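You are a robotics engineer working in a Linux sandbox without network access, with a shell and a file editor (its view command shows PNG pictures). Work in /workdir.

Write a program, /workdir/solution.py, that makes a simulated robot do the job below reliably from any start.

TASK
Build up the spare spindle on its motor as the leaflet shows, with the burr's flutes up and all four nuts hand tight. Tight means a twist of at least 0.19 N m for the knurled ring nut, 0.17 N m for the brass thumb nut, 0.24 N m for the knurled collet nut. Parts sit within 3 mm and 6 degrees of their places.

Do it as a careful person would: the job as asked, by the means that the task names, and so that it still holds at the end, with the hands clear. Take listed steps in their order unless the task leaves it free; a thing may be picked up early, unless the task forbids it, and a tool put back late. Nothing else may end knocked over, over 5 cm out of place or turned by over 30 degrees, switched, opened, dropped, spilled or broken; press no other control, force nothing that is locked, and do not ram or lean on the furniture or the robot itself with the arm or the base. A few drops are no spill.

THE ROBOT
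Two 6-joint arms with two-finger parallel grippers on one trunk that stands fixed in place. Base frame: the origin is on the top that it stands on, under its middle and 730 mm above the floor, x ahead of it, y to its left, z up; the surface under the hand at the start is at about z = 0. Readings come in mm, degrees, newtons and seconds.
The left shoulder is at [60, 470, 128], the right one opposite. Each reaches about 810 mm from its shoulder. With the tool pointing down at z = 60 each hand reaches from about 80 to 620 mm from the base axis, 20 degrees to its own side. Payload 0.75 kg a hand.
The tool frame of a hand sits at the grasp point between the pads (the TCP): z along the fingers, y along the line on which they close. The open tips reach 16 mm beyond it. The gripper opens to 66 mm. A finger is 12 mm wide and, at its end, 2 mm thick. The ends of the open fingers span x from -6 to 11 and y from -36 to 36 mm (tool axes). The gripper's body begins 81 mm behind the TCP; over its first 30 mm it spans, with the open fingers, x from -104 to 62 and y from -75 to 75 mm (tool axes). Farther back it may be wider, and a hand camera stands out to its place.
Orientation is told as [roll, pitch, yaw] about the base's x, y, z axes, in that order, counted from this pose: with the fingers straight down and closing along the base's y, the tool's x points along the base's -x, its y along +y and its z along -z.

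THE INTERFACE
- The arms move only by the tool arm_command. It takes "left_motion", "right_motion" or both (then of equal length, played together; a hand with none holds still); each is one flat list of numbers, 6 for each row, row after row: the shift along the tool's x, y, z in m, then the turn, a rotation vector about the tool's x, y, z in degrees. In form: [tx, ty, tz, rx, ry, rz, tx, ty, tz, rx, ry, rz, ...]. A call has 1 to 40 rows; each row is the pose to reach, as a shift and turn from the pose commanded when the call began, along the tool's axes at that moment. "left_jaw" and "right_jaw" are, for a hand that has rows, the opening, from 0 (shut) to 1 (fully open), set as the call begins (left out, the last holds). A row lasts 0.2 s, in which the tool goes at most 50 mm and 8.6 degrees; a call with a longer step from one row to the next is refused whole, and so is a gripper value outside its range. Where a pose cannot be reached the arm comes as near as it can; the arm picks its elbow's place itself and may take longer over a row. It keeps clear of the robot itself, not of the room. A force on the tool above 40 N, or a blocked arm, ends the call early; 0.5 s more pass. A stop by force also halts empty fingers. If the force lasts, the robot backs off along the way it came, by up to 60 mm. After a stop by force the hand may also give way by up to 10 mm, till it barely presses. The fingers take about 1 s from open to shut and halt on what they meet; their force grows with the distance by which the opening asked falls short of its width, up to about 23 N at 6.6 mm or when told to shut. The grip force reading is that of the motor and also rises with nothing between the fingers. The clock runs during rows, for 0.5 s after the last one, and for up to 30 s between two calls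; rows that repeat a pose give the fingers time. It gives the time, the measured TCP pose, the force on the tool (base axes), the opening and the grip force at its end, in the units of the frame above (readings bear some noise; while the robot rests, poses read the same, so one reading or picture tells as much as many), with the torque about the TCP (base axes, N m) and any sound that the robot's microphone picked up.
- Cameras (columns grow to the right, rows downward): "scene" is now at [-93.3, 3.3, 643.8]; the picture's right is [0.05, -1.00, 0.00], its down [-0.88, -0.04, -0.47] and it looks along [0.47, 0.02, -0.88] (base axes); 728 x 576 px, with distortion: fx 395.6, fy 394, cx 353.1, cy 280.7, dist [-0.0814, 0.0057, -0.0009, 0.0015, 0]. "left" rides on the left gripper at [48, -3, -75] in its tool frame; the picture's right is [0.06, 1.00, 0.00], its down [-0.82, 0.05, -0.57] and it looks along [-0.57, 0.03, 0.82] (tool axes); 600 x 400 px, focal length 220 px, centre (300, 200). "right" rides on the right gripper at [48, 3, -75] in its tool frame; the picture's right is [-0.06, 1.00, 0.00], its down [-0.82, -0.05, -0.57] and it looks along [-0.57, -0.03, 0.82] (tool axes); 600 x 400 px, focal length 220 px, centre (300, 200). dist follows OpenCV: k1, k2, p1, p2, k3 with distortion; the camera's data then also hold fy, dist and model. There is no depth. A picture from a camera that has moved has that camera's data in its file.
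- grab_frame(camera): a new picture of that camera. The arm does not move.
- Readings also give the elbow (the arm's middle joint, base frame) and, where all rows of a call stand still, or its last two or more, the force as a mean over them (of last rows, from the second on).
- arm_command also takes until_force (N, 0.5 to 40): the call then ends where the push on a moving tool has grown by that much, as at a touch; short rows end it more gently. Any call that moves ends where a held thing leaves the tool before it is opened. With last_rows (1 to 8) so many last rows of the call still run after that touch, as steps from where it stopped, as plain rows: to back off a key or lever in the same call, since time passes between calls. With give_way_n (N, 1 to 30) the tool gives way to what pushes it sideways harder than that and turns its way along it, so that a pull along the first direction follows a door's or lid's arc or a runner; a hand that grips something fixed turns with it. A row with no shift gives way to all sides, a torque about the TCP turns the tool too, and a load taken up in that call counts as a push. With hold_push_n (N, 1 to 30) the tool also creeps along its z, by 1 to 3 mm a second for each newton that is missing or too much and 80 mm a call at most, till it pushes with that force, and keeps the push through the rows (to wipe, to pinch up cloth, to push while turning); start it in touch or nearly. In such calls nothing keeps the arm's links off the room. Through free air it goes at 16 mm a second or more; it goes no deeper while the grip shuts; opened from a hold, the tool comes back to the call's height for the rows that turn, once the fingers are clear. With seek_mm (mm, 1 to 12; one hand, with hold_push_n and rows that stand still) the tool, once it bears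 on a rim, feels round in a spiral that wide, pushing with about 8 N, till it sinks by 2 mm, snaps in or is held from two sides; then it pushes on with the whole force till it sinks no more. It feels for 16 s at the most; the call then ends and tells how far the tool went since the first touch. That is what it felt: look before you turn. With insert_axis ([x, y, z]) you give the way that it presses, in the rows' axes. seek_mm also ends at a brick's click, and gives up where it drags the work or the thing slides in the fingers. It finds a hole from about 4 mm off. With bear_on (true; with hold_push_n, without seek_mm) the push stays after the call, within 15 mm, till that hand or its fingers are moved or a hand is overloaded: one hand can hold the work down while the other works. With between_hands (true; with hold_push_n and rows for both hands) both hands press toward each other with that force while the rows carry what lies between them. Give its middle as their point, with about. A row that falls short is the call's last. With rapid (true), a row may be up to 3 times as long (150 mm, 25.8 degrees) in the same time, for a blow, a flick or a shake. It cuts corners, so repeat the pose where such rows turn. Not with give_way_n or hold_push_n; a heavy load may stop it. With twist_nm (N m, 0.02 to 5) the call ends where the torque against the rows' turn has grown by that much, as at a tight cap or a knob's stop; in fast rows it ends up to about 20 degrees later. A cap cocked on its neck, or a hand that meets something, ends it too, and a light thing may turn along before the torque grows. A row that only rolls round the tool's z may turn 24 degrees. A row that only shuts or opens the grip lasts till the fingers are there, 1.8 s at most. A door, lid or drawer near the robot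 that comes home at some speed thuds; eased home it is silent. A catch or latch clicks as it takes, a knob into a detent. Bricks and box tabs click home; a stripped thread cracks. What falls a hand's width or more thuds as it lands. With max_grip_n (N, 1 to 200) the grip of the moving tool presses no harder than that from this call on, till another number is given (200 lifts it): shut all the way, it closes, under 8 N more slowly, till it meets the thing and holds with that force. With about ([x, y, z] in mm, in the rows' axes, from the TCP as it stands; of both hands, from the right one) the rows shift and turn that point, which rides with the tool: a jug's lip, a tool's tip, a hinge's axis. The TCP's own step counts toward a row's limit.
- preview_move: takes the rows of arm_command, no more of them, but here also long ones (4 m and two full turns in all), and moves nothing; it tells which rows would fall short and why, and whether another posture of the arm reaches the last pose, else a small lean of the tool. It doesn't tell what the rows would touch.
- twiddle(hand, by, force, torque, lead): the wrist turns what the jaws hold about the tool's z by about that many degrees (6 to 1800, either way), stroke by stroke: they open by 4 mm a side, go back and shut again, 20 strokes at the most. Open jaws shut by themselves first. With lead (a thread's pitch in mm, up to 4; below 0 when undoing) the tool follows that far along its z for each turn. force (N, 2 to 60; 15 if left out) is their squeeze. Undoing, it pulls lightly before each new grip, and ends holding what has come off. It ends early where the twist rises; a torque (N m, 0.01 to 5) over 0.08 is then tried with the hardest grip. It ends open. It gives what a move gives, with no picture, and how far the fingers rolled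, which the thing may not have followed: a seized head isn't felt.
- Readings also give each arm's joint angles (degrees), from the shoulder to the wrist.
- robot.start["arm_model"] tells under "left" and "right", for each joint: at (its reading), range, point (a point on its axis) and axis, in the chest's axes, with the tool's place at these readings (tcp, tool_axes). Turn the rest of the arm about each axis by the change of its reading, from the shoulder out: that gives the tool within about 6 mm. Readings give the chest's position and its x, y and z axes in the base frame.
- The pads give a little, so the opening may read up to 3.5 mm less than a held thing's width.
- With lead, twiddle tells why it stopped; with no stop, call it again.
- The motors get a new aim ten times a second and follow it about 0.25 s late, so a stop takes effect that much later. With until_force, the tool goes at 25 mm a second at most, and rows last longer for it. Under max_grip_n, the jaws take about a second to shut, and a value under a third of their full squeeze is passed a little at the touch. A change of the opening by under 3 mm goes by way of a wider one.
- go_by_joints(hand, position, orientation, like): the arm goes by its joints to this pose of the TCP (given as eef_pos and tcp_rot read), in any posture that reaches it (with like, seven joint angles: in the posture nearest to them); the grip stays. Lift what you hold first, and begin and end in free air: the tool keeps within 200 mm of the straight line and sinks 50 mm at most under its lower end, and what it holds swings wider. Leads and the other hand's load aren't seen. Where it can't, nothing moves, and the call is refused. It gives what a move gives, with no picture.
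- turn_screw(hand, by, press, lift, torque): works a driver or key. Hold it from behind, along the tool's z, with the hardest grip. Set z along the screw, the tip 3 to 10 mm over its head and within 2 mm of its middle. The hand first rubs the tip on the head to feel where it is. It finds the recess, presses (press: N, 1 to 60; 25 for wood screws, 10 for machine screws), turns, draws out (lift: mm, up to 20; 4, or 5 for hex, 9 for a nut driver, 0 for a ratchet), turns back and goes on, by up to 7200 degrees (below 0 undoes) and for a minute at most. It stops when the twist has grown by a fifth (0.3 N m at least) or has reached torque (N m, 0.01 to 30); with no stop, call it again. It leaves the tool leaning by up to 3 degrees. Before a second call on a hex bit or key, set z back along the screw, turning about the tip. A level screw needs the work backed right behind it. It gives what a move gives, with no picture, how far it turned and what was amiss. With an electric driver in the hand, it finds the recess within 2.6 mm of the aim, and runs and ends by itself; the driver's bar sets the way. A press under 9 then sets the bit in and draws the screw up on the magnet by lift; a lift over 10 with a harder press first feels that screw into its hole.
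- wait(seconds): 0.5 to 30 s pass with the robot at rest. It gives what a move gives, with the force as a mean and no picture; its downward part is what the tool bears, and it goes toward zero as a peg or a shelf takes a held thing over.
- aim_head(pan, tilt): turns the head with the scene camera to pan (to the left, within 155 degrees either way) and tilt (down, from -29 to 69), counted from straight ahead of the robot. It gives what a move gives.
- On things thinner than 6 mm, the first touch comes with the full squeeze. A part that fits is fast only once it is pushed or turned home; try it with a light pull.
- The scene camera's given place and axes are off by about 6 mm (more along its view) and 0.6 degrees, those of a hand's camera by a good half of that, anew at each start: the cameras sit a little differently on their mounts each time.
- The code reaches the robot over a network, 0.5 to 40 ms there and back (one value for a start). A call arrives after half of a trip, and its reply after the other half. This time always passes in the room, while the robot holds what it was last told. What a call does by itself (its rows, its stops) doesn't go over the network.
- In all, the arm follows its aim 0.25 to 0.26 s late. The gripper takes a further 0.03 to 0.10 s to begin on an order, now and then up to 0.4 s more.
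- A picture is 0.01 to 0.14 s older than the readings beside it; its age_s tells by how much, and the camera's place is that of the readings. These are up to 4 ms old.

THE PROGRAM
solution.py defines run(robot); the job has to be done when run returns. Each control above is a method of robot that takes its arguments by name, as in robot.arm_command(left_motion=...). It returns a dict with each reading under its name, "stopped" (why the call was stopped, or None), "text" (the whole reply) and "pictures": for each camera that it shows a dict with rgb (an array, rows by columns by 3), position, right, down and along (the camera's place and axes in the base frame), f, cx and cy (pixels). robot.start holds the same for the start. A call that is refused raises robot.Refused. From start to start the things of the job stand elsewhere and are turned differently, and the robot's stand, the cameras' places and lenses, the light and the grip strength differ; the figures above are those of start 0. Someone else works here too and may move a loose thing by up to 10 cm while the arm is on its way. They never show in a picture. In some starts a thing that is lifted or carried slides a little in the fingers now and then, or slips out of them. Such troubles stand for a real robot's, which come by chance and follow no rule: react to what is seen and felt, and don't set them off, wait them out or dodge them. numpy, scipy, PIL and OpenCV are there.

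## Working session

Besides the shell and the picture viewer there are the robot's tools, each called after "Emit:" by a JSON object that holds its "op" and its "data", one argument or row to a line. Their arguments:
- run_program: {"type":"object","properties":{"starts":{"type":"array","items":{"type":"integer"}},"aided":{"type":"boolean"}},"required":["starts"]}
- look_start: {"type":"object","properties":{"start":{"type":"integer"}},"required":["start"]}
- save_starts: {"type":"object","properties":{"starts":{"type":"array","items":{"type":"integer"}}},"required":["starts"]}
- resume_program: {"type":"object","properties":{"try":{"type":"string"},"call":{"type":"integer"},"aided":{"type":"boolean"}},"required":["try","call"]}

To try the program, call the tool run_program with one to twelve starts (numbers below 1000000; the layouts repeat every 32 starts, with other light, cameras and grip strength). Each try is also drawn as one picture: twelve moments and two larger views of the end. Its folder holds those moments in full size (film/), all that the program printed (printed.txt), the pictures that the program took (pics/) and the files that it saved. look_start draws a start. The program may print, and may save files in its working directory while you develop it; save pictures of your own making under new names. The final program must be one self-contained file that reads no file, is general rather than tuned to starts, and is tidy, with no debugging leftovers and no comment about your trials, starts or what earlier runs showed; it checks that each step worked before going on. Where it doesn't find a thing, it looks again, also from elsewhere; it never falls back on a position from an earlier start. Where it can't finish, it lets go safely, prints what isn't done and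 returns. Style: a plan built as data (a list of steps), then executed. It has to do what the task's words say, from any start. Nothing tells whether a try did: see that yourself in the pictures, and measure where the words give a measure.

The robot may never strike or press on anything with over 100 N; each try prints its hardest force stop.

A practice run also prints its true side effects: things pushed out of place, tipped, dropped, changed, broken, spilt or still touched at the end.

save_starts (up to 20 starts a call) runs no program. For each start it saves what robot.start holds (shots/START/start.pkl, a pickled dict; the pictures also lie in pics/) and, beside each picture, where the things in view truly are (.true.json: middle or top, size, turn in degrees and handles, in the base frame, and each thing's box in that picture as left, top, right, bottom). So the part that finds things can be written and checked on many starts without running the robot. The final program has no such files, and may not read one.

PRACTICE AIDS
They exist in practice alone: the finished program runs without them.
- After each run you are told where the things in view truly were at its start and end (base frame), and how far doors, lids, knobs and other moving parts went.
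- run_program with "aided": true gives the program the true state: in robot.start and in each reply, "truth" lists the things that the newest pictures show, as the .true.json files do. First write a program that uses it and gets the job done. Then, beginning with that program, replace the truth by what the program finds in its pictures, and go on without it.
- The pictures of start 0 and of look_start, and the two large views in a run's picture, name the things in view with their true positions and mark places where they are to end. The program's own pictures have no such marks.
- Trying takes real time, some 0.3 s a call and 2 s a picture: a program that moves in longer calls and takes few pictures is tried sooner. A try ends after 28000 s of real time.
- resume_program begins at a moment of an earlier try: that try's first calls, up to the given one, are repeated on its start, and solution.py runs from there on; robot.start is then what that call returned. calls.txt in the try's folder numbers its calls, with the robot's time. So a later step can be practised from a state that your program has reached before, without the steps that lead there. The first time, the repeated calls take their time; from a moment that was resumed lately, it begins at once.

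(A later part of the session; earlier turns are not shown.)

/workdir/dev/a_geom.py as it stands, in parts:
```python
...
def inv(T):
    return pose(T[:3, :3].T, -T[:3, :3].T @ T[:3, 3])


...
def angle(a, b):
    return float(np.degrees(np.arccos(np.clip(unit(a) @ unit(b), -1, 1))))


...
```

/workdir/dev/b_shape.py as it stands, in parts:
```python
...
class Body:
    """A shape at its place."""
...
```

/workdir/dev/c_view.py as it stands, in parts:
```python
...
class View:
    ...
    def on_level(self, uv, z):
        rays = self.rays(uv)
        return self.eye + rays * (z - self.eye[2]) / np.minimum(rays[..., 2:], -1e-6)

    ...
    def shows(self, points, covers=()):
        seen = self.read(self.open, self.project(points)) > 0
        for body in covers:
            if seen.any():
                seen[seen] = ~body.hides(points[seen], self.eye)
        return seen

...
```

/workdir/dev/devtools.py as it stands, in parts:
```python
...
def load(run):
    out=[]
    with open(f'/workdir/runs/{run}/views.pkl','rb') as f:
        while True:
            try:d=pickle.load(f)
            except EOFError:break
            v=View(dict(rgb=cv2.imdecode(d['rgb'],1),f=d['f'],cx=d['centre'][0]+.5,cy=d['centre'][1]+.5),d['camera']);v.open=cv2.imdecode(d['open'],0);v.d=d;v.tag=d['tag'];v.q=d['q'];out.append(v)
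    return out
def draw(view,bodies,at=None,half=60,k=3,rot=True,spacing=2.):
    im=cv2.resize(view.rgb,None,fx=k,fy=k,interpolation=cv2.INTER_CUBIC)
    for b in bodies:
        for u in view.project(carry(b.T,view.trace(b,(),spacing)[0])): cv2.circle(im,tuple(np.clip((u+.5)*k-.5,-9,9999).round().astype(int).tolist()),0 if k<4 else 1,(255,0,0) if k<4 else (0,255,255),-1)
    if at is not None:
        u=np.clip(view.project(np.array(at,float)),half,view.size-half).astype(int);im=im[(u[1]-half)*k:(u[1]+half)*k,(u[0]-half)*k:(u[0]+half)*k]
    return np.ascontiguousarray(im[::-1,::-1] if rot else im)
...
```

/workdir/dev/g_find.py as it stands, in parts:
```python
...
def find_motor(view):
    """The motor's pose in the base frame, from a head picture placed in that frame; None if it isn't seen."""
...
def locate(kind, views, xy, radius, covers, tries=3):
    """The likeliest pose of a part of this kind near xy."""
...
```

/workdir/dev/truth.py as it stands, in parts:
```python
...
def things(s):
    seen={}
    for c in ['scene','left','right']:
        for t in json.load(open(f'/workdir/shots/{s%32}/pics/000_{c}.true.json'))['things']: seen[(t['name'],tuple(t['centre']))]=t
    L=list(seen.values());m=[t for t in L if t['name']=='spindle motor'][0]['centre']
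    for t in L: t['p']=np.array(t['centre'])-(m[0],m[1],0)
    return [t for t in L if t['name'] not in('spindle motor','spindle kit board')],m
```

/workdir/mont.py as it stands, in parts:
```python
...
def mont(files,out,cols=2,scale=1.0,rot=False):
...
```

```bash
cd /workdir/dev; cat j_work.py exp_seq.py devtools.py; cat ../solution.py; cat plantest.py truth.py
```

```text
from i_bench import *

# ---------------------------------------------------------------- handling parts


class Moved(Trouble):
    """A part is not where it was last seen."""


@dataclass
class Step:
    """One step of the leaflet. Heights are those of the part's foot."""
    kind: Kind
    at: tuple
    ledges: tuple             # where it may catch on its way down
    seat: float               # where it rests
    loose: float = 0.0        # below this it slides home when it is let go
    guide: float = 0.0        # the height on the part that has to be led best


class Fitter(Bench):

    def measure_held(self, arm, view):
        """Fits what the hand holds in its picture; it may have pivoted or slid between the pads."""
        load, tool = arm.load, view.camera @ inv(arm.mount)
        at_pads = shift(0, 0, TIP - 4)
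        slides = np.array([(x, 0, z) for x in np.arange(-3, 3.1, 1.0) for z in np.arange(-8, 8.1, 1.0)]) * (1 if load.kind.width > 20 else 0.1)
        covers, options = self.bodies()[:1], []
        for pivot in range(-24, 25, 4) if load.kind.width > 20 else (0,):
            held = Part(load.kind, tool @ at_pads @ pose(ry(pivot)) @ inv(at_pads) @ load.T)
            steps = slides @ (inv(tool) @ held.T)[:3, :3]
            scores = evidence(held, [view], covers, np.c_[steps, 0 * steps])
            scores = scores - np.abs(scores.max()) * (0.02 * norm(slides, axis=1) + 0.005 * abs(pivot))
            options.append((scores.max(), held.T @ shift(*steps[scores.argmax()])))
        start = max(options, key=lambda option: option[0])[1]
        body = Body(load.shape, tool @ load.T)
        slid = np.abs(between(at_pads, inv(tool) @ start @ inv(load.T) @ at_pads))
        spread = spread_of(0.5 + slid[0] / 2, 0.3, 0.7 + slid[2], 0.8, 2 + slid[4], 1.0)
        found = fit(body, [view], spread_about(spread, inv(load.T) @ at_pads), covers, (3, 3, 2, 1.5, 1.5), start, 2)
        log('   held', between(at_pads, inv(tool) @ found.T @ inv(load.T) @ at_pads), round(found.share, 2), 'foot', found.T[:3, 3], round(angle(found.T[:3, 2], UP), 1), true(self, load.kind, found.T[:3, 3]))  # dev
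        keep(view, 'hand', bodies=[(load.kind.name, found.T)])  # dev
        load.T = inv(tool) @ found.T
        return found.T

    def take(self, part, grip):
        arm, kind = grip.arm, part.kind
        self.go(arm, arm.joints(grip.take @ shift(z=-BACK_OFF)), JAW)
        view = self.look(arm)
        found = fit(part, [view], resting_spread(part, part.flat, 2, 3), self.bodies()[:1], (5, 4, 3, 2, 1.5), spacing=2)
        log('  close', arm.hand, round(view.share, 2), between(part.T, found.T), round(found.share, 2), true(self, kind, part.middle))  # dev
        keep(view, 'close', bodies=[(kind.name, found.T)])  # dev
        if found.share < 0.3:
            raise Moved(f"the {kind.name} is not where it was")
        change, part.T = found.T @ inv(part.T), found.T
        take = change @ grip.take
        arm.glide(take @ shift(z=-9), jaw=opening_for(kind))
        arm.glide(take, 4)
        arm.settle(take, 0.9, 2)
        log('  at', between(take, arm.tool))  # dev
        arm.set_jaw(0, 2)
        log('  shut', arm.gap)  # dev
        if abs(arm.gap + 1.3 - kind.width) > 3:
            raise Moved(f"the {kind.name} is not between the fingers")
        hold = inv(arm.tool) @ take @ grip.hold
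        hold[1, 3] = grip.hold[1, 3]
        self.parts.remove(part)
        arm.load = Part(kind, hold)
        arm.glide(shift(z=45) @ arm.tool, 9)

    def lower(self, step, grip):
        """Leads the held part down to its seat, as far as it goes; tells where it is."""
        arm = grip.arm

        def tool_for(z):
            return shift(z=z - grip.put[2, 3]) @ grip.put @ inv(arm.load.T)

        def height():
            return (arm.tool @ arm.load.T)[2, 3]

        self.go(arm, arm.joints(tool_for(step.ledges[0] + 18)))
        self.measure_held(arm, self.look(arm))
        arm.glide(tool_for(step.ledges[0] + 11), 5)
        stalls, pecks, sag = 0, 0, arm.sag
        while (z := height()) > step.seat - 1.5:
            guide, xy = carry(arm.load.T, (0, 0, step.guide)), np.array(step.at, float)
            ledge = max([ledge for ledge in step.ledges if ledge < z + 4] + [step.seat])
            if z > ledge + 14 and not stalls:
                depth = z - ledge - 9
                arm.glide(tool_for(z - depth), 5, free=False, until_force=7)
            else:
                depth = 2.5 + 1.5 * stalls
                arm.glide(shift(z=-depth) @ arm.steered(guide, xy), free=z > step.ledges[0] + 3)
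            log('   down', round(z - height(), 1), carry(arm.tool, guide)[:2] - xy, round(height(), 1), arm.reply[arm.hand + '_wrist_force'], round(angle((arm.tool @ arm.load.T)[:3, 2], UP), 1))  # dev
            stalls = stalls + 1 if z - height() < 0.7 else 0
            if stalls > 1:
                T = self.measure_held(arm, self.look(arm))
                if T[2, 3] < step.seat + 1.5 or pecks > 3:
                    return T
                stalls, pecks = 0, pecks + 1
                arm.glide(tool_for(T[2, 3] + 4), 3, free=False)
                arm.steer(carry(arm.load.T, (0, 0, step.guide)), xy)
                log('   peck', carry(arm.tool, guide)[:2] - xy, round(height(), 1))  # dev
        return arm.tool @ arm.load.T

    def let_go(self, arm, T):
        part = Part(arm.load.kind, T)
        arm.set_jaw(opening_for(part.kind), 2)
        arm.load = None
        self.parts.append(part)
        return part
import sys,os;sys.path.insert(0,'/workdir/dev')
from devtools import *
SH=Step(SHIELD,(0,0),(216.5,190.5,164.5),94.1,106)
A=[Step(COLLET,(0,0),(216.5,),201.5,205),Step(BURR,(0,0),(228,),201,205),Step(COLLET_NUT,(0,0),(243,),212,215,20)]
B=[SH,Step(HOUSING,(0,0),(216.5,146,124),104,108,68),Step(THUMB_NUT,(0,49),(190.5,),186),Step(THUMB_NUT,(0,-49),(190.5,),186),Step(DUST_RING,(0,0),(216.5,),180,200)]
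C=[SH,Step(BEARING,(0,0),(216.5,164.5),116,166),Step(SPACER,(0,0),(216.5,164.5),128,166),Step(BEARING,(0,0),(216.5,164.5),144,166),Step(RING_NUT,(0,0),(216.5,164.5),161,168)]
D=[Step(DOWEL,(28,28),(94.1,),82),Step(DOWEL,(-28,-28),(94.1,),82),Step(DUST_RING,(0,0),(216.5,),200,200)]
MOTOR=Kind('spindle motor',1,1,1,1,1)
def screw(b,arm,kind,part,xy,lead):
    h=arm.hand;tip=np.array([0,0,TIP-3.]);z0=arm.tool[2,3];tz=lambda:arm.reply[h+'_wrist_torque']
    arm.load=None;first=True
    for k in range(14):
        if not first or arm.gap>kind.width+2:
            arm.set_jaw(kind.width+7);arm.roll(-130-arm.q[5])
            if arm.was_stopped:arm.reset_aim()
            v=b.look(arm);keep(v,'t');log('     ',true(b,kind,part.middle),true(b,MOTOR,part.middle))
            T=arm.tool;T=pose(swing(T[:3,2],-UP)@T[:3,:3],(*xy,z0))
            if norm(between(T,arm.tool)[2:5])>1.5:arm.glide(T)
            arm.steer(tip,xy,.5,3);arm.set_jaw(0)
        first=False
        q=arm.q;before=tz();stop=arm.roll(130-q[5],twist_nm=0.1)
        log('  roll',round(arm.q[5]-q[5]),carry(arm.tool,tip)-(*xy,0),arm.gap,arm.reply[h+'_wrist_force'],before,tz(),arm.reply['time'],stop)
        z0-=lead*(arm.q[5]-q[5])/360
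        if stop and arm.q[5]<100:
            for i in range(14):
                q=arm.q;arm.roll(4);log('    more',round(arm.q[5]-q[5],1),tz(),arm.gap)
                if abs(tz()[2])>.6:break
            v=b.look(arm);log('     ',true(b,kind,part.middle),true(b,MOTOR,part.middle))
            if abs(tz()[2])>.15:break
    arm.set_jaw(kind.width+7);arm.roll(-arm.q[5]);arm.reset_aim()
def run(robot):
    s=int(os.getcwd().split('start')[-1]);STEPS={0:A,1:A,8:D,33:D,27:C,32:B}[s]
    robot=Rec(robot);b=Fitter(robot);b.fixtures.pop(1)
    b.fixtures.append(Body(Shape(Solid(0,130,1,(100,275),(310,-290)),Solid(130,275,1,(90,275),(330,-290))),np.eye(4)))
    for h in HANDS: b.arms[h].follow(route(b.arms[h],RESTS[h],b.bodies()))
    keep(head_view(robot),'scene')
    for h in HANDS: b.survey(h)
    for v in b.views: keep(v,'survey')
    seed(b)
    for step in STEPS:
      kind=step.kind;log('==',kind.name,'call',robot.n);g=None
      for attempt in range(3):
        G=[(g,p) for p in b.parts if p.kind is kind and not p.fitted and (g:=choose_grip(p,[Goal(shift(*step.at,step.seat+1),step.ledges[0]-step.seat)],b.arms.values(),b.bodies(p),{l:(abs(l-20)/30)**2 for l in range(0,71,10)} if kind is not THUMB_NUT else {0:0}))]
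        if not G:log('no grip');g=None;break
        g,part=min(G,key=lambda e:e[0].cost);log('  grip',g.arm.hand,round(g.cost,1),round(angle(g.take[:3,2],-UP)),g.hold[:3,3],g.arm.joints(g.take),g.arm.joints(g.put@inv(g.hold)))
        try:b.take(part,g);break
        except Moved as e:
            log('moved',e);b.go(g.arm,RESTS[g.arm.hand],JAW);robot.grab_frame(camera='scene');t=min([t for t in robot.last if t['name']==kind.name],key=lambda t:norm(t['centre']-b.m-part.middle));p=np.array(t['centre'])-b.m
            b.parts.remove(part);q=viewpoint(g.arm,p,b.bodies(),heading(p-g.arm.root[:3,3]),10,200);b.go(g.arm,q,JAW);b.parts.insert(0,locate(kind,[b.look(g.arm)],p[:2],3,[b.rig]))
      if not g:continue
      arm=g.arm;T=b.lower(step,g)
      if STEPS is D:
        for i in range(4):
            log(' again');arm.glide(shift(z=38)@arm.tool,5,free=False);T=b.lower(step,g)
      if kind is THUMB_NUT:
        part=Part(kind,T);screw(b,arm,kind,part,np.array(step.at,float),1.0);b.parts.append(part)
      else:part=b.let_go(arm,T)
      part.fitted=True;part.T=shift(*step.at,step.seat if kind in(SHIELD,BEARING,SPACER,HOUSING) else T[2,3])
      T=arm.tool;az=heading(-arm.root[:3,3]);lean=angle(T[:3,2],-UP)
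      arm.glide(T@shift(z=-18),6,free=False)
      arm.glide(pose(turn(np.cross(level(az),UP)*max(0,20-lean))@T[:3,:3],carry(T,(0,0,-35))+(0,0,15 if kind in (BURR,COLLET_NUT) else 0)),8,rests=2,free=False)
      v=b.look(arm);keep(v,'after',bodies=[(kind.name,part.T)]);log('  after',true(b,kind,part.middle),arm.reply['time'])
      if kind in(RING_NUT,COLLET_NUT):
        z=min([t for t in robot.last if t['name']==kind.name],key=lambda t:1)['centre'][2]
        if z<100:break
        arm=b.arms['left'];az=heading(-arm.root[:3,3]);T=facing(az,0,(0,0,z-3+TIP+(3 if kind is COLLET_NUT else 0)))
        b.go(arm,arm.joints(facing(az,15,(0,0,T[2,3]+30))),JAW);v=b.look(arm);keep(v,'a');log(arm.q)
        arm.glide(shift(z=8)@T,6,jaw=kind.width+12);arm.glide(T,3);arm.settle(T,1,2);log(between(T,arm.tool),arm.q)
        screw(b,arm,kind,part,np.zeros(2),1.5)
        arm.glide(facing(az,15,(0,0,T[2,3]+30)),8,jaw=JAW,rests=2);keep(b.look(arm),'after')
import sys,pickle,time,json
from j_work import *
import a_geom,j_work,i_bench
np.set_printoptions(suppress=True,linewidth=200,precision=2)
LOG=open('log.txt','a');T0=time.time()
def log(*a): print(f'[{time.time()-T0:5.0f}]',*a,file=LOG,flush=True)
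N=[0]
def keep(view,tag,**k):
    N[0]+=1;d=dict(rgb=cv2.imencode('.png',view.rgb)[1],open=cv2.imencode('.png',view.open)[1],f=view.f,centre=view.centre,camera=view.camera,q=getattr(view,'q',None),tag=tag,**k)
    with open('views.pkl','ab') as f: pickle.dump(d,f)
def load(run):
    out=[]
    with open(f'/workdir/runs/{run}/views.pkl','rb') as f:
        while True:
            try:d=pickle.load(f)
            except EOFError:break
            v=View(dict(rgb=cv2.imdecode(d['rgb'],1),f=d['f'],cx=d['centre'][0]+.5,cy=d['centre'][1]+.5),d['camera']);v.open=cv2.imdecode(d['open'],0);v.d=d;v.tag=d['tag'];v.q=d['q'];out.append(v)
    return out
def draw(view,bodies,at=None,half=60,k=3,rot=True,spacing=2.):
    im=cv2.resize(view.rgb,None,fx=k,fy=k,interpolation=cv2.INTER_CUBIC)
    for b in bodies:
        for u in view.project(carry(b.T,view.trace(b,(),spacing)[0])): cv2.circle(im,tuple(np.clip((u+.5)*k-.5,-9,9999).round().astype(int).tolist()),0 if k<4 else 1,(255,0,0) if k<4 else (0,255,255),-1)
    if at is not None:
        u=np.clip(view.project(np.array(at,float)),half,view.size-half).astype(int);im=im[(u[1]-half)*k:(u[1]+half)*k,(u[0]-half)*k:(u[0]+half)*k]
    return np.ascontiguousarray(im[::-1,::-1] if rot else im)
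sys.path.insert(0,'/workdir');from mont import mont
class Rec:
    """Logs every call of the robot to calls.jsonl and keeps the newest truth."""
    def __init__(s,robot):
        s.robot=robot;s.start=robot.start;s.Refused=robot.Refused;s.f=open('calls.jsonl','a');s.truth={};s.n=0;s.take(robot.start)
    def take(s,r):
        T=r.get('truth') or []
        for t in T:
            for k in [k for k,u in s.truth.items() if u['name']==t['name'] and (norm(np.subtract(u['centre'],t['centre']))<4 or not any(w in t['name'] for w in('dowel','bearing','thumb')))]: del s.truth[k]
        for t in T: s.truth[t['name'],tuple(t['centre'])]=t
        if T: s.last=T
    def __getattr__(s,name):
        def call(**k):
            r=getattr(s.robot,name)(**k);s.n+=1;s.take(r)
            extra=[l for l in r.get('text','').split('\n') if not l.startswith(('left_','right_','left joints','right joints','time:','chest','head pan'))]
            d={a:b for a,b in r.items() if a not in('text','pictures','truth')};d.update(call=name,n=s.n,args={a:(b if not a.endswith('motion') else np.round(b,5).tolist()) for a,b in k.items()},extra=extra)
            s.f.write(json.dumps(d,default=lambda x:np.asarray(x).tolist())+'\n');s.f.flush()
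            if name not in('grab_frame','aim_head') and (r.get('stopped') or extra): 'as much as was asked' in str(r.get('stopped')) and name=='arm_command' or log('  #',s.n,name,(' | '.join(extra) or r['stopped'])[:400])
            return r
        return call

import builtins
builtins.log=log;builtins.keep=keep
class P(pickle.Pickler):
    def persistent_id(s,o):
        if isinstance(o,Kind):return('k',o.name)
        if isinstance(o,Rec):return('r',0)
        if isinstance(o,View):return('v',0)
        if o is RIG:return('g',0)
        if isinstance(o,Shape):
            for k in KINDS:
                if o is k.shape:return('s',k.name)
def save(o,name):
    with open(name,'wb') as f:P(f).dump(o)
def restore(name,robot):
    K={k.name:k for k in KINDS}
    class U(pickle.Unpickler):
        def persistent_load(s,i):return {'k':lambda:K[i[1]],'s':lambda:K[i[1]].shape,'r':lambda:robot,'g':lambda:RIG,'v':lambda:None}[i[0]]()
    return U(open(name,'rb')).load()
def true(b,kind,near):
    L=[t for t in b.robot.last if t['name']==kind.name]
    if not L:return 'unseen'
    t=min(L,key=lambda t:norm(t['centre']-b.m-near));return f"TRUE {np.array(t['centre'])-b.m} tilt {t['tilt']} yaw {t['yaw']}"
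builtins.true=true
def seed(b):
    b.m=np.array([t for t in b.robot.truth.values() if t['name']=='spindle motor'][0]['centre'])*(1,1,0)
    pickle.dump((b.robot.truth,b.m,b.stand),open('truth.pkl','wb'))
    for t in b.robot.truth.values():
        for k in KINDS:
            if k.name==t['name']:
                p=np.array(t['centre'])-b.m;vs=sorted([v for v in b.views if v.shows(p[None]+(0,0,10),[b.rig])[0]],key=lambda v:norm(v.eye-p))[:3]
                part=locate(k,vs,p[:2],3,[b.rig]) if vs else Part(k,rested(k.shape,np.eye(3),p[:2]))
                if t['tilt']<3 and part.tilt>170: part.T=part.T@shift(z=k.shape.high[2])@FLIP
                b.parts.append(part)

def begin(robot,run,call):
    robot=Rec(robot);robot.n=call;b=restore(f'/workdir/runs/{run}/state{call}.pkl',robot);robot.last=getattr(b,'last',[]);return robot,b
def mark(b):
    b.last=b.robot.last;save(b,f'state{b.robot.n}.pkl');log('== state',b.robot.n,'t',b.arms['left'].reply['time'],b.arms['right'].reply['time'])
import sys,os;sys.path.insert(0,'/workdir/dev')
from devtools import *
def run(robot):
    robot=Rec(robot);b=Fitter(robot);b.fixtures.pop(1)
    b.fixtures.append(Body(Shape(Solid(0,130,1,(100,275),(310,-290)),Solid(130,275,1,(90,275),(330,-290))),np.eye(4)))
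    for h in HANDS: b.arms[h].follow(route(b.arms[h],RESTS[h],b.bodies()))
    keep(head_view(robot),'scene')
    for h in HANDS: b.survey(h)
    for v in b.views: keep(v,'survey')
    seed(b)
    for h in HANDS[::-1]:
      arm=b.arms[h]
      for p in sorted(b.parts,key=lambda p:heading(p.middle-arm.root[:3,3])):
        if (p.middle[1]>-20)!=(h=='left'):continue
        q=viewpoint(arm,p.middle,b.bodies(p),heading(p.middle-arm.root[:3,3]),25,115+1.5*p.shape.radius,24)
        if q is None:log('no view',p.kind.name,p.middle);continue
        try:b.go(arm,q)
        except Trouble as e:log(e);continue
        v=b.look(arm);keep(v,'near',kind=p.kind.name,at=p.middle,truth=robot.last,share=v.share)
import os,sys;sys.path.insert(0,'/workdir/dev');os.chdir('/tmp')
from devtools import *
from h_grip import *
from truth import things
def fake(s):
    L,m=things(s);stand=shift(-m[0],-m[1]);arms=[]
    for h in HANDS:
        a=Arm.__new__(Arm);a.hand=h;a.root=stand@pose(p=SHOULDERS[h]);a.errors=np.zeros(len(DOUBT));a.drift=np.eye(4);a.gap=66;a.lens=LENSES[h];arms.append(a)
    P=[]
    for t in L:
        k=[k for k in KINDS if k.name==t['name']]
        if not k:continue
        k=k[0];xy=t['p'][:2]
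        if t['tilt']<3 or t['tilt']>177:R=rz(t['yaw']+90)@ry(t['tilt'])
        elif t['tilt']<80:R=tipped(downhill(xy,k.shape.radius+5) or 0,t['tilt'])@rz(t['yaw']+90)
        else:R=tipped(t['yaw']+90,90)@rz(t['yaw']+90)
        P.append(Part(k,rested(k.shape,R,xy) if k is not BURR else shift(*BURR_HOLE,MAT)))
    return stand,arms,P
STEPS=[(DOWEL,(28,28,82),12),(DOWEL,(-28,-28,82),12),(SHIELD,(0,0,94.1),123),(BEARING,(0,0,116),101),(SPACER,(0,0,128),89),(BEARING,(0,0,144),73),(RING_NUT,(0,0,164),53),(HOUSING,(0,0,104),113),(THUMB_NUT,(0,49,188),3),(THUMB_NUT,(0,-49,188),3),(DUST_RING,(0,0,180),37),(COLLET,(0,0,197),20),(BURR,(0,0,200),25),(COLLET_NUT,(0,0,212),52)]
if __name__=='__main__':
  for s in map(int,sys.argv[1:]):
    stand,arms,P=fake(s);print('layout',s,stand[0,3])
    for k,at,rise in STEPS:
        C=[p for p in P if p.kind is k and not p.fitted]
        if not C:print('  missing',k.name);continue
        p=C[0];t=time.time();bodies=[Body(RIG,np.eye(4))]+fixtures(stand)[:1]+fixtures(stand)[2:]+[o for o in P if o is not p]
        g=choose_grip(p,[Goal(shift(*at),rise)],arms,bodies,{l:(abs(l-20)/30)**2 for l in range(-40,71,10)})
        if g:
            put=g.put@inv(g.hold);z=g.hold[:3,2]
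            print(f'  {k.name:20}',p.middle[:2].round(),round(p.tilt),g.arm.hand,'cost',round(g.cost,1),'lean',round(np.degrees(np.arctan2(-z[0],-z[2]))),'hold',g.hold[:3,3].round(1),'q',g.arm.joints(g.take).round(),g.arm.joints(put).round(),round(time.time()-t,1))
        else:print(f'  {k.name:20}',p.middle[:2].round(),round(p.tilt),'NONE',round(time.time()-t,1))
        p.T=shift(*at);p.fitted=True
import json,numpy as np
def things(s):
    seen={}
    for c in ['scene','left','right']:
        for t in json.load(open(f'/workdir/shots/{s%32}/pics/000_{c}.true.json'))['things']: seen[(t['name'],tuple(t['centre']))]=t
    L=list(seen.values());m=[t for t in L if t['name']=='spindle motor'][0]['centre']
    for t in L: t['p']=np.array(t['centre'])-(m[0],m[1],0)
    return [t for t in L if t['name'] not in('spindle motor','spindle kit board')],m
```

```bash
cd /workdir; cat mont.py; export OPENBLAS_NUM_THREADS=1; cat > /tmp/a.py <<'E'
import sys,os;sys.path.insert(0,'/workdir/dev');os.chdir('/tmp')
from devtools import *
V=load('015_start73')
print([(v.tag,v.d.get('kind')) for v in V])
cv2.imwrite('/tmp/s.png',cv2.resize(V[0].rgb[:,:,::-1],None,fx=2,fy=2,interpolation=cv2.INTER_CUBIC))
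ims=[v.rgb[::-1,::-1] if 0 else v.rgb for v in V if v.tag=='survey']
rows=[np.hstack(ims[i:i+3]+[ims[0]*0]*(3-len(ims[i:i+3]))) for i in range(0,len(ims),3)]
cv2.imwrite('/tmp/m.png',np.vstack(rows)[:,:,::-1])
E
timeout 100 python /tmp/a.py; ls runs | tail -30; tail -5 runs/015_start80/log.txt
```

```text
import sys
from PIL import Image
def mont(files,out,cols=2,scale=1.0,rot=False):
    ims=[Image.open(f).convert('RGB') if isinstance(f,str) else Image.fromarray(f) for f in files]
    if rot: ims=[i.rotate(180) for i in ims]
    ims=[i.resize((int(i.width*scale),int(i.height*scale)),Image.LANCZOS) for i in ims]
    w=max(i.width for i in ims);h=max(i.height for i in ims)
    rows=(len(ims)+cols-1)//cols
    M=Image.new('RGB',(w*cols,h*rows))
    for k,i in enumerate(ims): M.paste(i,((k%cols)*w,(k//cols)*h))
    M.save(out)
if __name__=='__main__':
    mont(sys.argv[4:],'/tmp/m.png',int(sys.argv[1]),float(sys.argv[2]),sys.argv[3]=='1')
[('scene', None), ('survey', None), ('survey', None), ('survey', None), ('survey', None), ('survey', None), ('survey', None), ('survey', None), ('survey', None), ('survey', None), ('survey', None), ('near', 'spring collet'), ('near', 'knurled collet nut'), ('near', 'gold trimming burr'), ('near', 'dust ring'), ('near', 'knurled ring nut'), ('near', 'steel dowel'), ('near', 'steel dowel'), ('near', 'brass thumb nut'), ('near', 'brass thumb nut'), ('near', 'end shield'), ('near', 'brass spacer'), ('near', 'ball bearing'), ('near', 'nose housing')]
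009_start40
009_start42
010_start0
010_start27
010_start8
011_start0
011_start1
011_start27
011_start8
012_start1
013_start0
013_start1
013_start27
013_start32
013_start8
014_start0
014_start1
014_start27
014_start32
014_start8
015_start66
015_start68
015_start69
015_start73
015_start75
015_start78
015_start80
015_start84
015_start87
015_start92
[  158] no free way for the left arm
[  158] no free way for the left arm
[  158] no free way for the left arm
[  158] no free way for the left arm
[  159] no free way for the left arm
```

View /tmp/s.png

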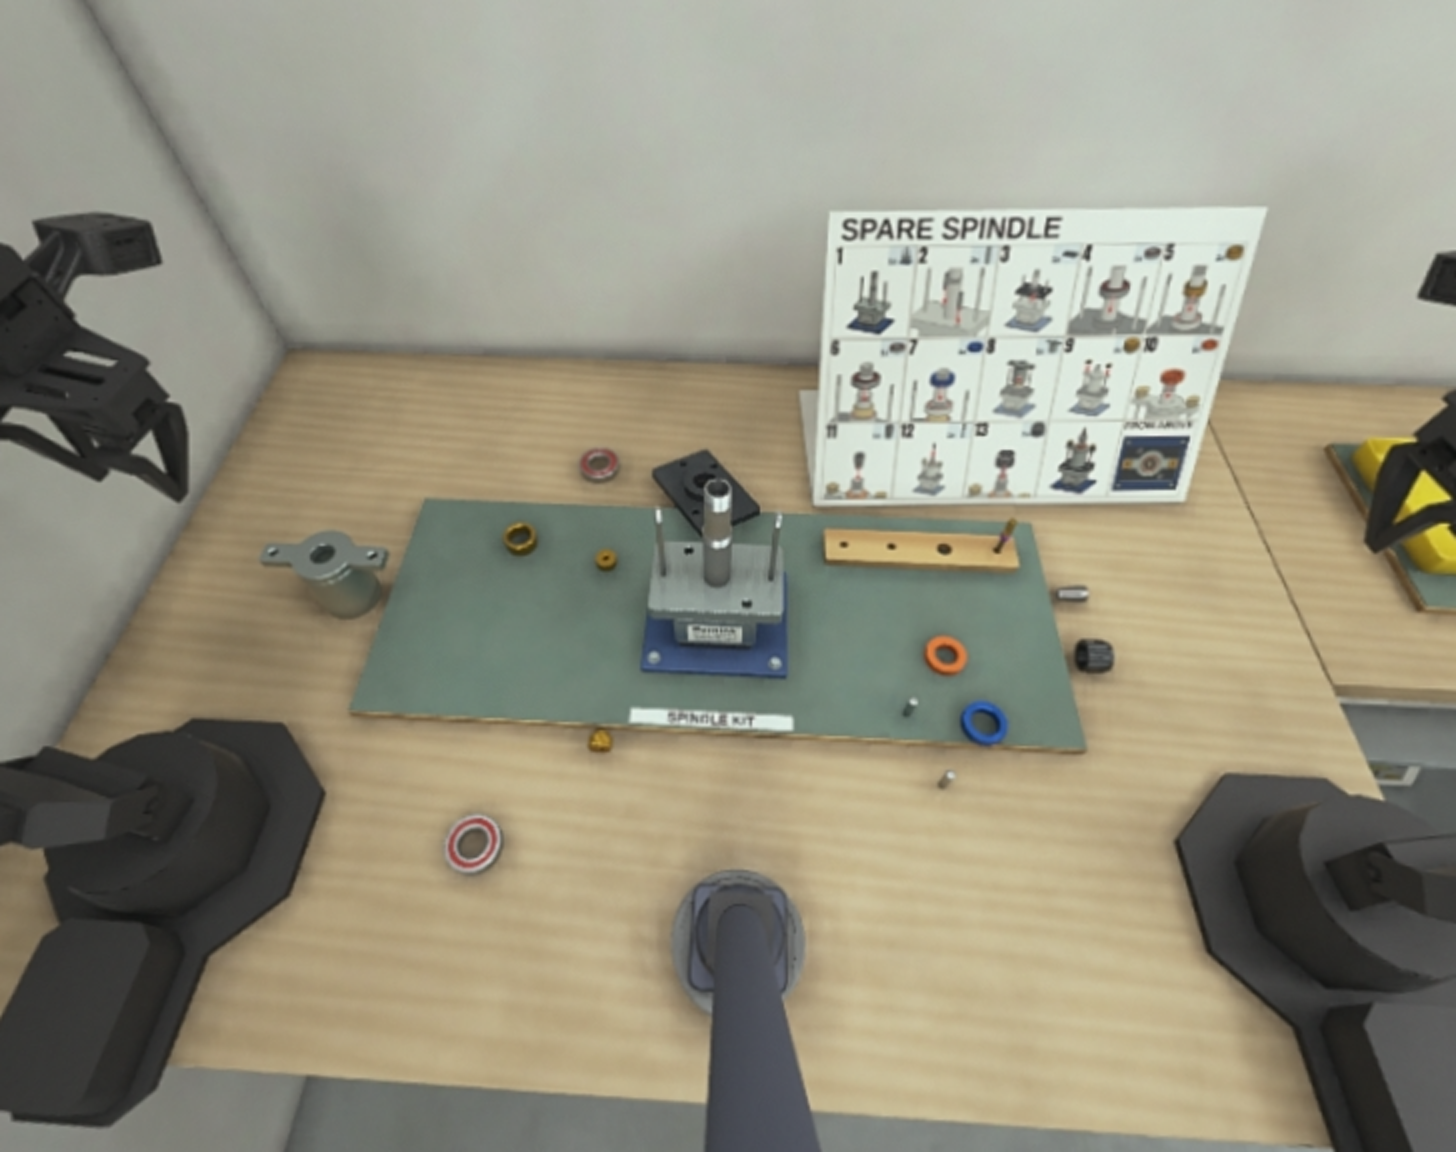

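View /tmp/m.png

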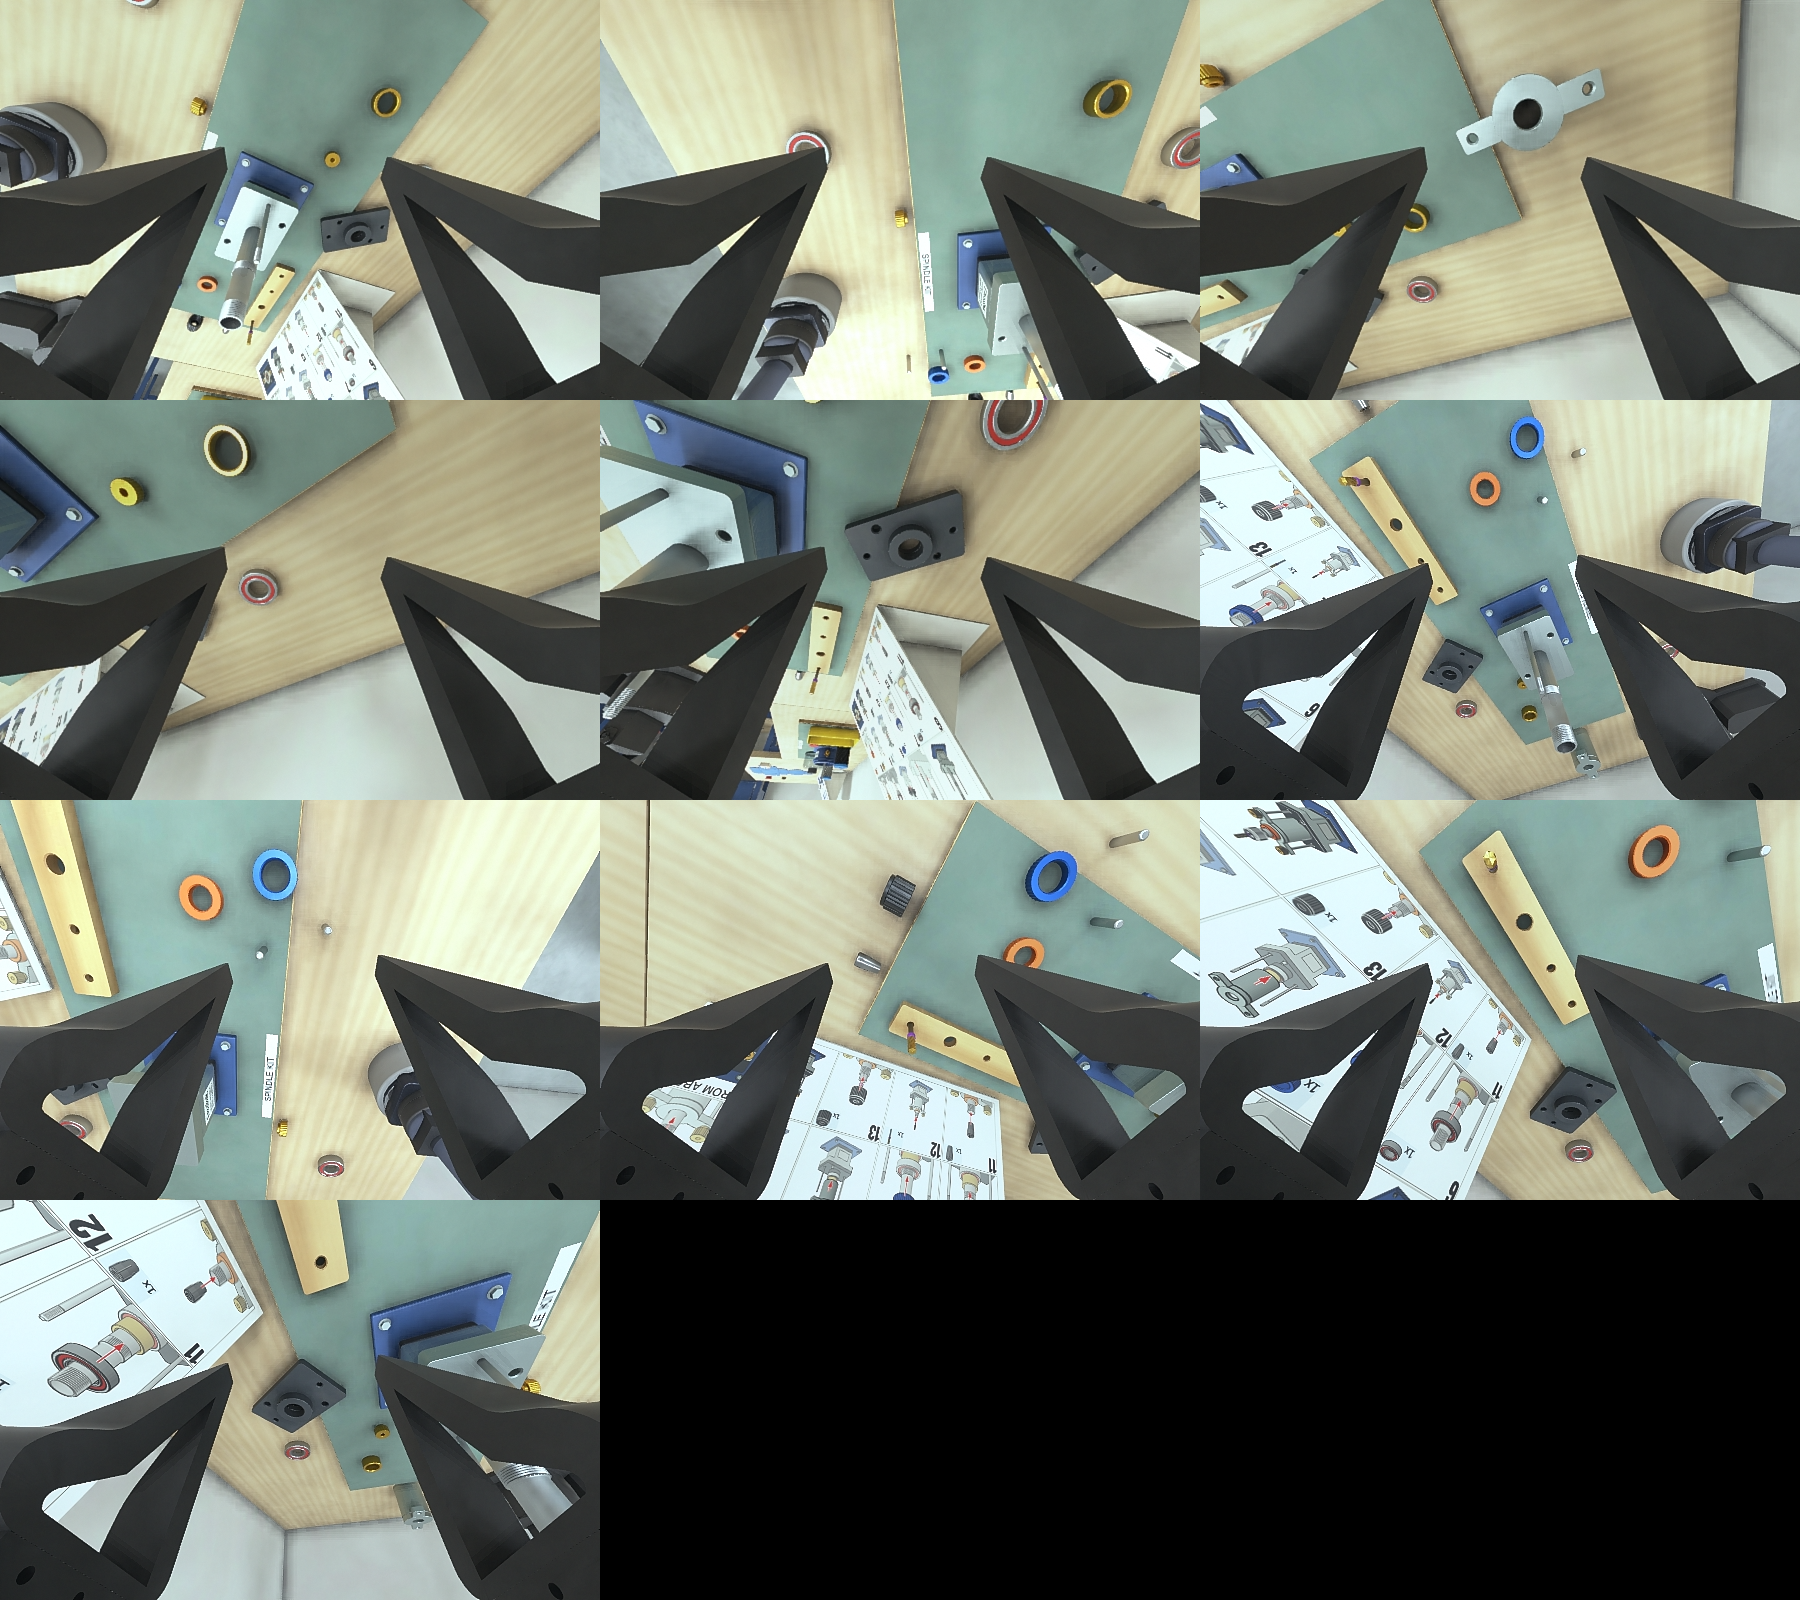

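```bash
cd /workdir; export OPENBLAS_NUM_THREADS=1; cat > dev/data.py <<'E'
import sys,os;sys.path.insert(0,'/workdir/dev');os.chdir('/tmp')
from devtools import *
RUNS=['015_start%d'%s for s in (66,68,69,73,75,78,80,84,87,92)]+['014_start%d'%s for s in (0,1,8,27,32)]+['011_start%d'%s for s in (0,1,8,27)]
def dataset(run):
    V=load(run);truth,m,stand=pickle.load(open(f'/workdir/runs/{run}/truth.pkl','rb'))
    S=[v for v in V if v.tag=='scene'][:1]
    for v in S:
        T=find_motor(v);v.camera=inv(T)@v.camera
    T=[dict(t,p=np.array(t['centre'])-m) for t in truth.values()]
    return S,[v for v in V if v.tag=='survey'],[v for v in V if v.tag=='near'],T,stand
E
cat > /tmp/a.py <<'E'
import sys;sys.path.insert(0,'/workdir/dev')
from data import *
for r in RUNS:
    try:S,V,N,T,stand=dataset(r)
    except Exception as e:print(r,e);continue
    L=[t for t in T if 'leaflet' in t['name']]
    print(r,len(S),len(V),len(N),len(T),[(t['p'].round(),t['yaw'],t['size']) for t in L])
S,V,N,T,stand=dataset(RUNS[3]);v=S[0]
print([t['name'] for t in T])
for uv,z in (((814,504),0),((1186,501),0),((829,211),265),((1267,207),265),((799,392),0)):print(v.on_level(np.array(uv)/2-.25,z))
for uv in ((287,348),(170,1065),(1330,1148),(1208,415),(1335,686)):print(v.on_level(np.array(uv)/2-.25,0))
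print(stand)
E
timeout 300 python /tmp/a.py
```

```text
015_start66 1 10 14 17 [(array([ 284., -276.,  133.]), -92.0, [420.0, 193.0, 265.0])]
015_start68 1 10 14 17 [(array([ 277., -303.,  133.]), -87.0, [420.0, 193.0, 265.0])]
015_start69 1 10 14 17 [(array([ 284., -300.,  133.]), -90.0, [420.0, 193.0, 265.0])]
015_start73 1 10 13 17 [(array([ 271., -304.,  133.]), -86.0, [420.0, 193.0, 265.0])]
015_start75 1 10 13 18 [(array([ 263., -296.,  133.]), -89.0, [420.0, 193.0, 265.0])]
015_start78 1 10 14 17 [(array([ 277., -327.,  133.]), -89.0, [420.0, 193.0, 265.0])]
015_start80 1 10 7 17 [(array([ 290., -307.,  133.]), -91.0, [420.0, 193.0, 265.0])]
015_start84 1 10 14 17 [(array([ 285., -304.,  133.]), -91.0, [420.0, 193.0, 265.0])]
015_start87 1 10 14 17 [(array([ 284., -300.,  133.]), -90.0, [420.0, 193.0, 265.0])]
015_start92 1 10 14 17 [(array([ 284., -300.,  133.]), -90.0, [420.0, 193.0, 265.0])]
014_start0 1 10 0 18 [(array([ 286., -310.,  133.]), -91.0, [420.0, 193.0, 265.0])]
014_start1 1 10 0 18 [(array([ 281., -232.,  133.]), -91.0, [420.0, 193.0, 265.0])]
014_start8 1 10 0 17 [(array([ 291., -299.,  133.]), -90.0, [420.0, 193.0, 265.0])]
014_start27 1 10 0 18 [(array([ 288., -280.,  133.]), -88.0, [420.0, 193.0, 265.0])]
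014_start32 1 10 0 18 [(array([ 286., -310.,  133.]), -91.0, [420.0, 193.0, 265.0])]
011_start0 1 10 0 18 [(array([ 286., -310.,  133.]), -91.0, [420.0, 193.0, 265.0])]
011_start1 1 10 0 18 [(array([ 281., -232.,  133.]), -91.0, [420.0, 193.0, 265.0])]
011_start8 1 10 0 17 [(array([ 291., -299.,  133.]), -90.0, [420.0, 193.0, 265.0])]
011_start27 1 10 0 18 [(array([ 288., -280.,  133.]), -88.0, [420.0, 193.0, 265.0])]
['spindle leaflet', 'steel dowel', 'steel dowel', 'end shield', 'ball bearing', 'ball bearing', 'brass spacer', 'nose housing', 'dust ring', 'spring collet', 'gold trimming burr', 'knurled ring nut', 'brass thumb nut', 'brass thumb nut', 'knurled collet nut', 'spindle motor', 'spindle kit board']
[ 168.16 -103.74    0.  ]
[ 194.52 -527.54    0.  ]
[313.74 -92.01 265.  ]
[ 339.73 -511.71  265.  ]
[354.18 -89.48   0.  ]
[407.22 607.64   0.  ]
[-389.62  382.24    0.  ]
[-389.53 -443.75    0.  ]
[ 337.61 -598.73    0.  ]
[ -32.52 -597.1     0.  ]
[[   1.     -0.      0.   -289.07]
 [   0.      1.      0.    -14.55]
 [   0.      0.      1.      0.  ]
 [   0.      0.      0.      1.  ]]
```

```bash
cd /workdir; export OPENBLAS_NUM_THREADS=1; cat > /tmp/a.py <<'E'
import sys;sys.path.insert(0,'/workdir/dev')
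from data import *
from truth import things
for s in range(32):
    L,m=things(s)
    R=[(t['name'][-8:],t['p'].round().tolist(),t['tilt']) for t in L if abs(t['p'][0]-95)<30 and -320<t['p'][1]<-100 and 'burr' not in t['name']]
    B=[(t['p'].round().tolist(),t['tilt']) for t in L if 'burr' in t['name']]
    print(s,R,B,[(t['p'].round().tolist(),t['yaw']) for t in L if 'leaf' in t['name']])
E
timeout 300 python /tmp/a.py
cat > /tmp/b.py <<'E'
import sys;sys.path.insert(0,'/workdir/dev')
from data import *
K={k.name:k for k in KINDS};rig=Body(RIG,np.eye(4));ims=[];out={}
for r in RUNS[:15]:
    S,V,N,T,stand=dataset(r);P=[]
    for t in T:
        if t['name'] not in K:continue
        k=K[t['name']];p=t['p'];vs=sorted([v for v in V+N if v.shows(p[None]+(0,0,10),[rig])[0]],key=lambda v:norm(v.eye-p))[:4]
        if not vs:print('unseen',r,k.name,p);continue
        t0=time.time();part=locate(k,vs,p[:2],3,[rig]);P.append((k.name,part.T,part.flat))
        tilt=angle(part.T[:3,2],UP);tt=t['tilt']
        if k.either_way:tilt,tt=min(tilt,180-tilt),min(tt,180-tt)
        if abs(tilt-tt)>6 or norm((part.middle-p)[:2])>3 or part.share<.45:print(r,k.name,p.round(),t['tilt'],'got',round(tilt),part.middle-p,round(part.share,2))
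        if tt>10 or abs(tilt-tt)>6:
            d=norm(vs[0].eye-p);h=int(np.clip(k.shape.radius*220/d*1.3,20,120));ims.append(cv2.resize(draw(vs[0],[part],part.middle,h,3),(170,170),interpolation=cv2.INTER_AREA))
    out[r]=P
pickle.dump(out,open('/workdir/dev/poses.pkl','wb'));mont(ims,'/tmp/m.png',9)
E
time timeout 550 python /tmp/b.py
```

```text
0 [] [([95.0, -290.0, 43.0], 0)] []
1 [] [([95.0, -290.0, 43.0], 0)] [([281.0, -232.0, 133.0], -91.0)]
2 [] [([95.0, -290.0, 43.0], 0)] []
3 [] [([95.0, -290.0, 43.0], 0)] []
4 [('el dowel', [67.0, -236.0, 27.0], 0)] [([95.0, -290.0, 43.0], 0)] []
5 [] [([95.0, -290.0, 43.0], 0)] []
6 [] [([95.0, -290.0, 43.0], 0)] []
7 [('el dowel', [71.0, -208.0, 27.0], 0)] [([95.0, -290.0, 43.0], 0)] []
8 [] [([95.0, -290.0, 43.0], 0)] []
9 [] [([95.0, -290.0, 43.0], 0)] []
10 [] [([95.0, -290.0, 43.0], 0)] []
11 [] [([95.0, -290.0, 43.0], 0)] []
12 [] [([95.0, -290.0, 43.0], 0)] []
13 [] [([95.0, -290.0, 43.0], 0)] [([278.0, -348.0, 133.0], -88.0)]
14 [] [([95.0, -290.0, 43.0], 0)] []
15 [] [([95.0, -290.0, 43.0], 0)] [([275.0, -283.0, 133.0], -88.0)]
16 [] [([95.0, -290.0, 43.0], 0)] []
17 [('g collet', [122.0, -105.0, 26.0], 0)] [([95.0, -290.0, 43.0], 0)] []
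18 [] [([95.0, -290.0, 43.0], 0)] [([284.0, -300.0, 133.0], -90.0)]
19 [] [([95.0, -290.0, 43.0], 0)] []
20 [] [([95.0, -290.0, 43.0], 0)] []
21 [] [([95.0, -290.0, 43.0], 0)] []
22 [] [([95.0, -290.0, 43.0], 0)] [([284.0, -300.0, 133.0], -90.0)]
23 [] [([95.0, -290.0, 43.0], 0)] []
24 [] [([95.0, -290.0, 43.0], 0)] []
25 [] [([95.0, -290.0, 43.0], 0)] []
26 [] [([95.0, -290.0, 43.0], 0)] []
27 [] [([95.0, -290.0, 43.0], 0)] []
28 [] [([95.0, -290.0, 43.0], 0)] []
29 [] [([95.0, -290.0, 43.0], 0)] [([267.0, -349.0, 133.0], -89.0)]
30 [] [([95.0, -290.0, 43.0], 0)] [([291.0, -325.0, 133.0], -89.0)]
31 [] [([95.0, -290.0, 43.0], 0)] [([287.0, -293.0, 133.0], -88.0)]
015_start75 nose housing [-110.  336.   46.] 20 got 167 [-1.24 -3.01 -2.58] 0.63
015_start78 nose housing [-36. 405.  29.] 90 got 89 [-2.19 -1.9   1.12] 0.36
015_start80 steel dowel [-118. -293.   15.] 27 got 0 [-1.78 -3.47  0.02] 0.34
015_start84 nose housing [-198.   83.   29.] 90 got 93 [ 1.79  1.86 -0.68] 0.44
015_start87 spring collet [-130. -168.    8.] 83 got 90 [ 2.31 -1.29  0.82] 0.58
015_start92 spring collet [159. -95.   8.] 86 got 110 [ 0.19 -1.96  4.17] 0.73
014_start0 brass thumb nut [-61. -96.  20.] 0 got 180 [ 0.38 -0.08 -0.48] 0.33
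014_start8 brass thumb nut [157.  23.   8.] 0 got 180 [-0.05 -1.75 -0.4 ] 0.44
014_start27 end shield [ 64. 311.  23.] 0 got 0 [ 4.19 -0.95 -0.06] 0.46
014_start27 brass thumb nut [  21. -161.   20.] 0 got 180 [ 0.42  0.46 -0.52] 0.42
014_start32 brass thumb nut [-61. -96.  20.] 0 got 180 [-0.08 -0.01 -0.54] 0.44
real	2m58.535s
user	2m56.806s
sys	0m0.705s
```

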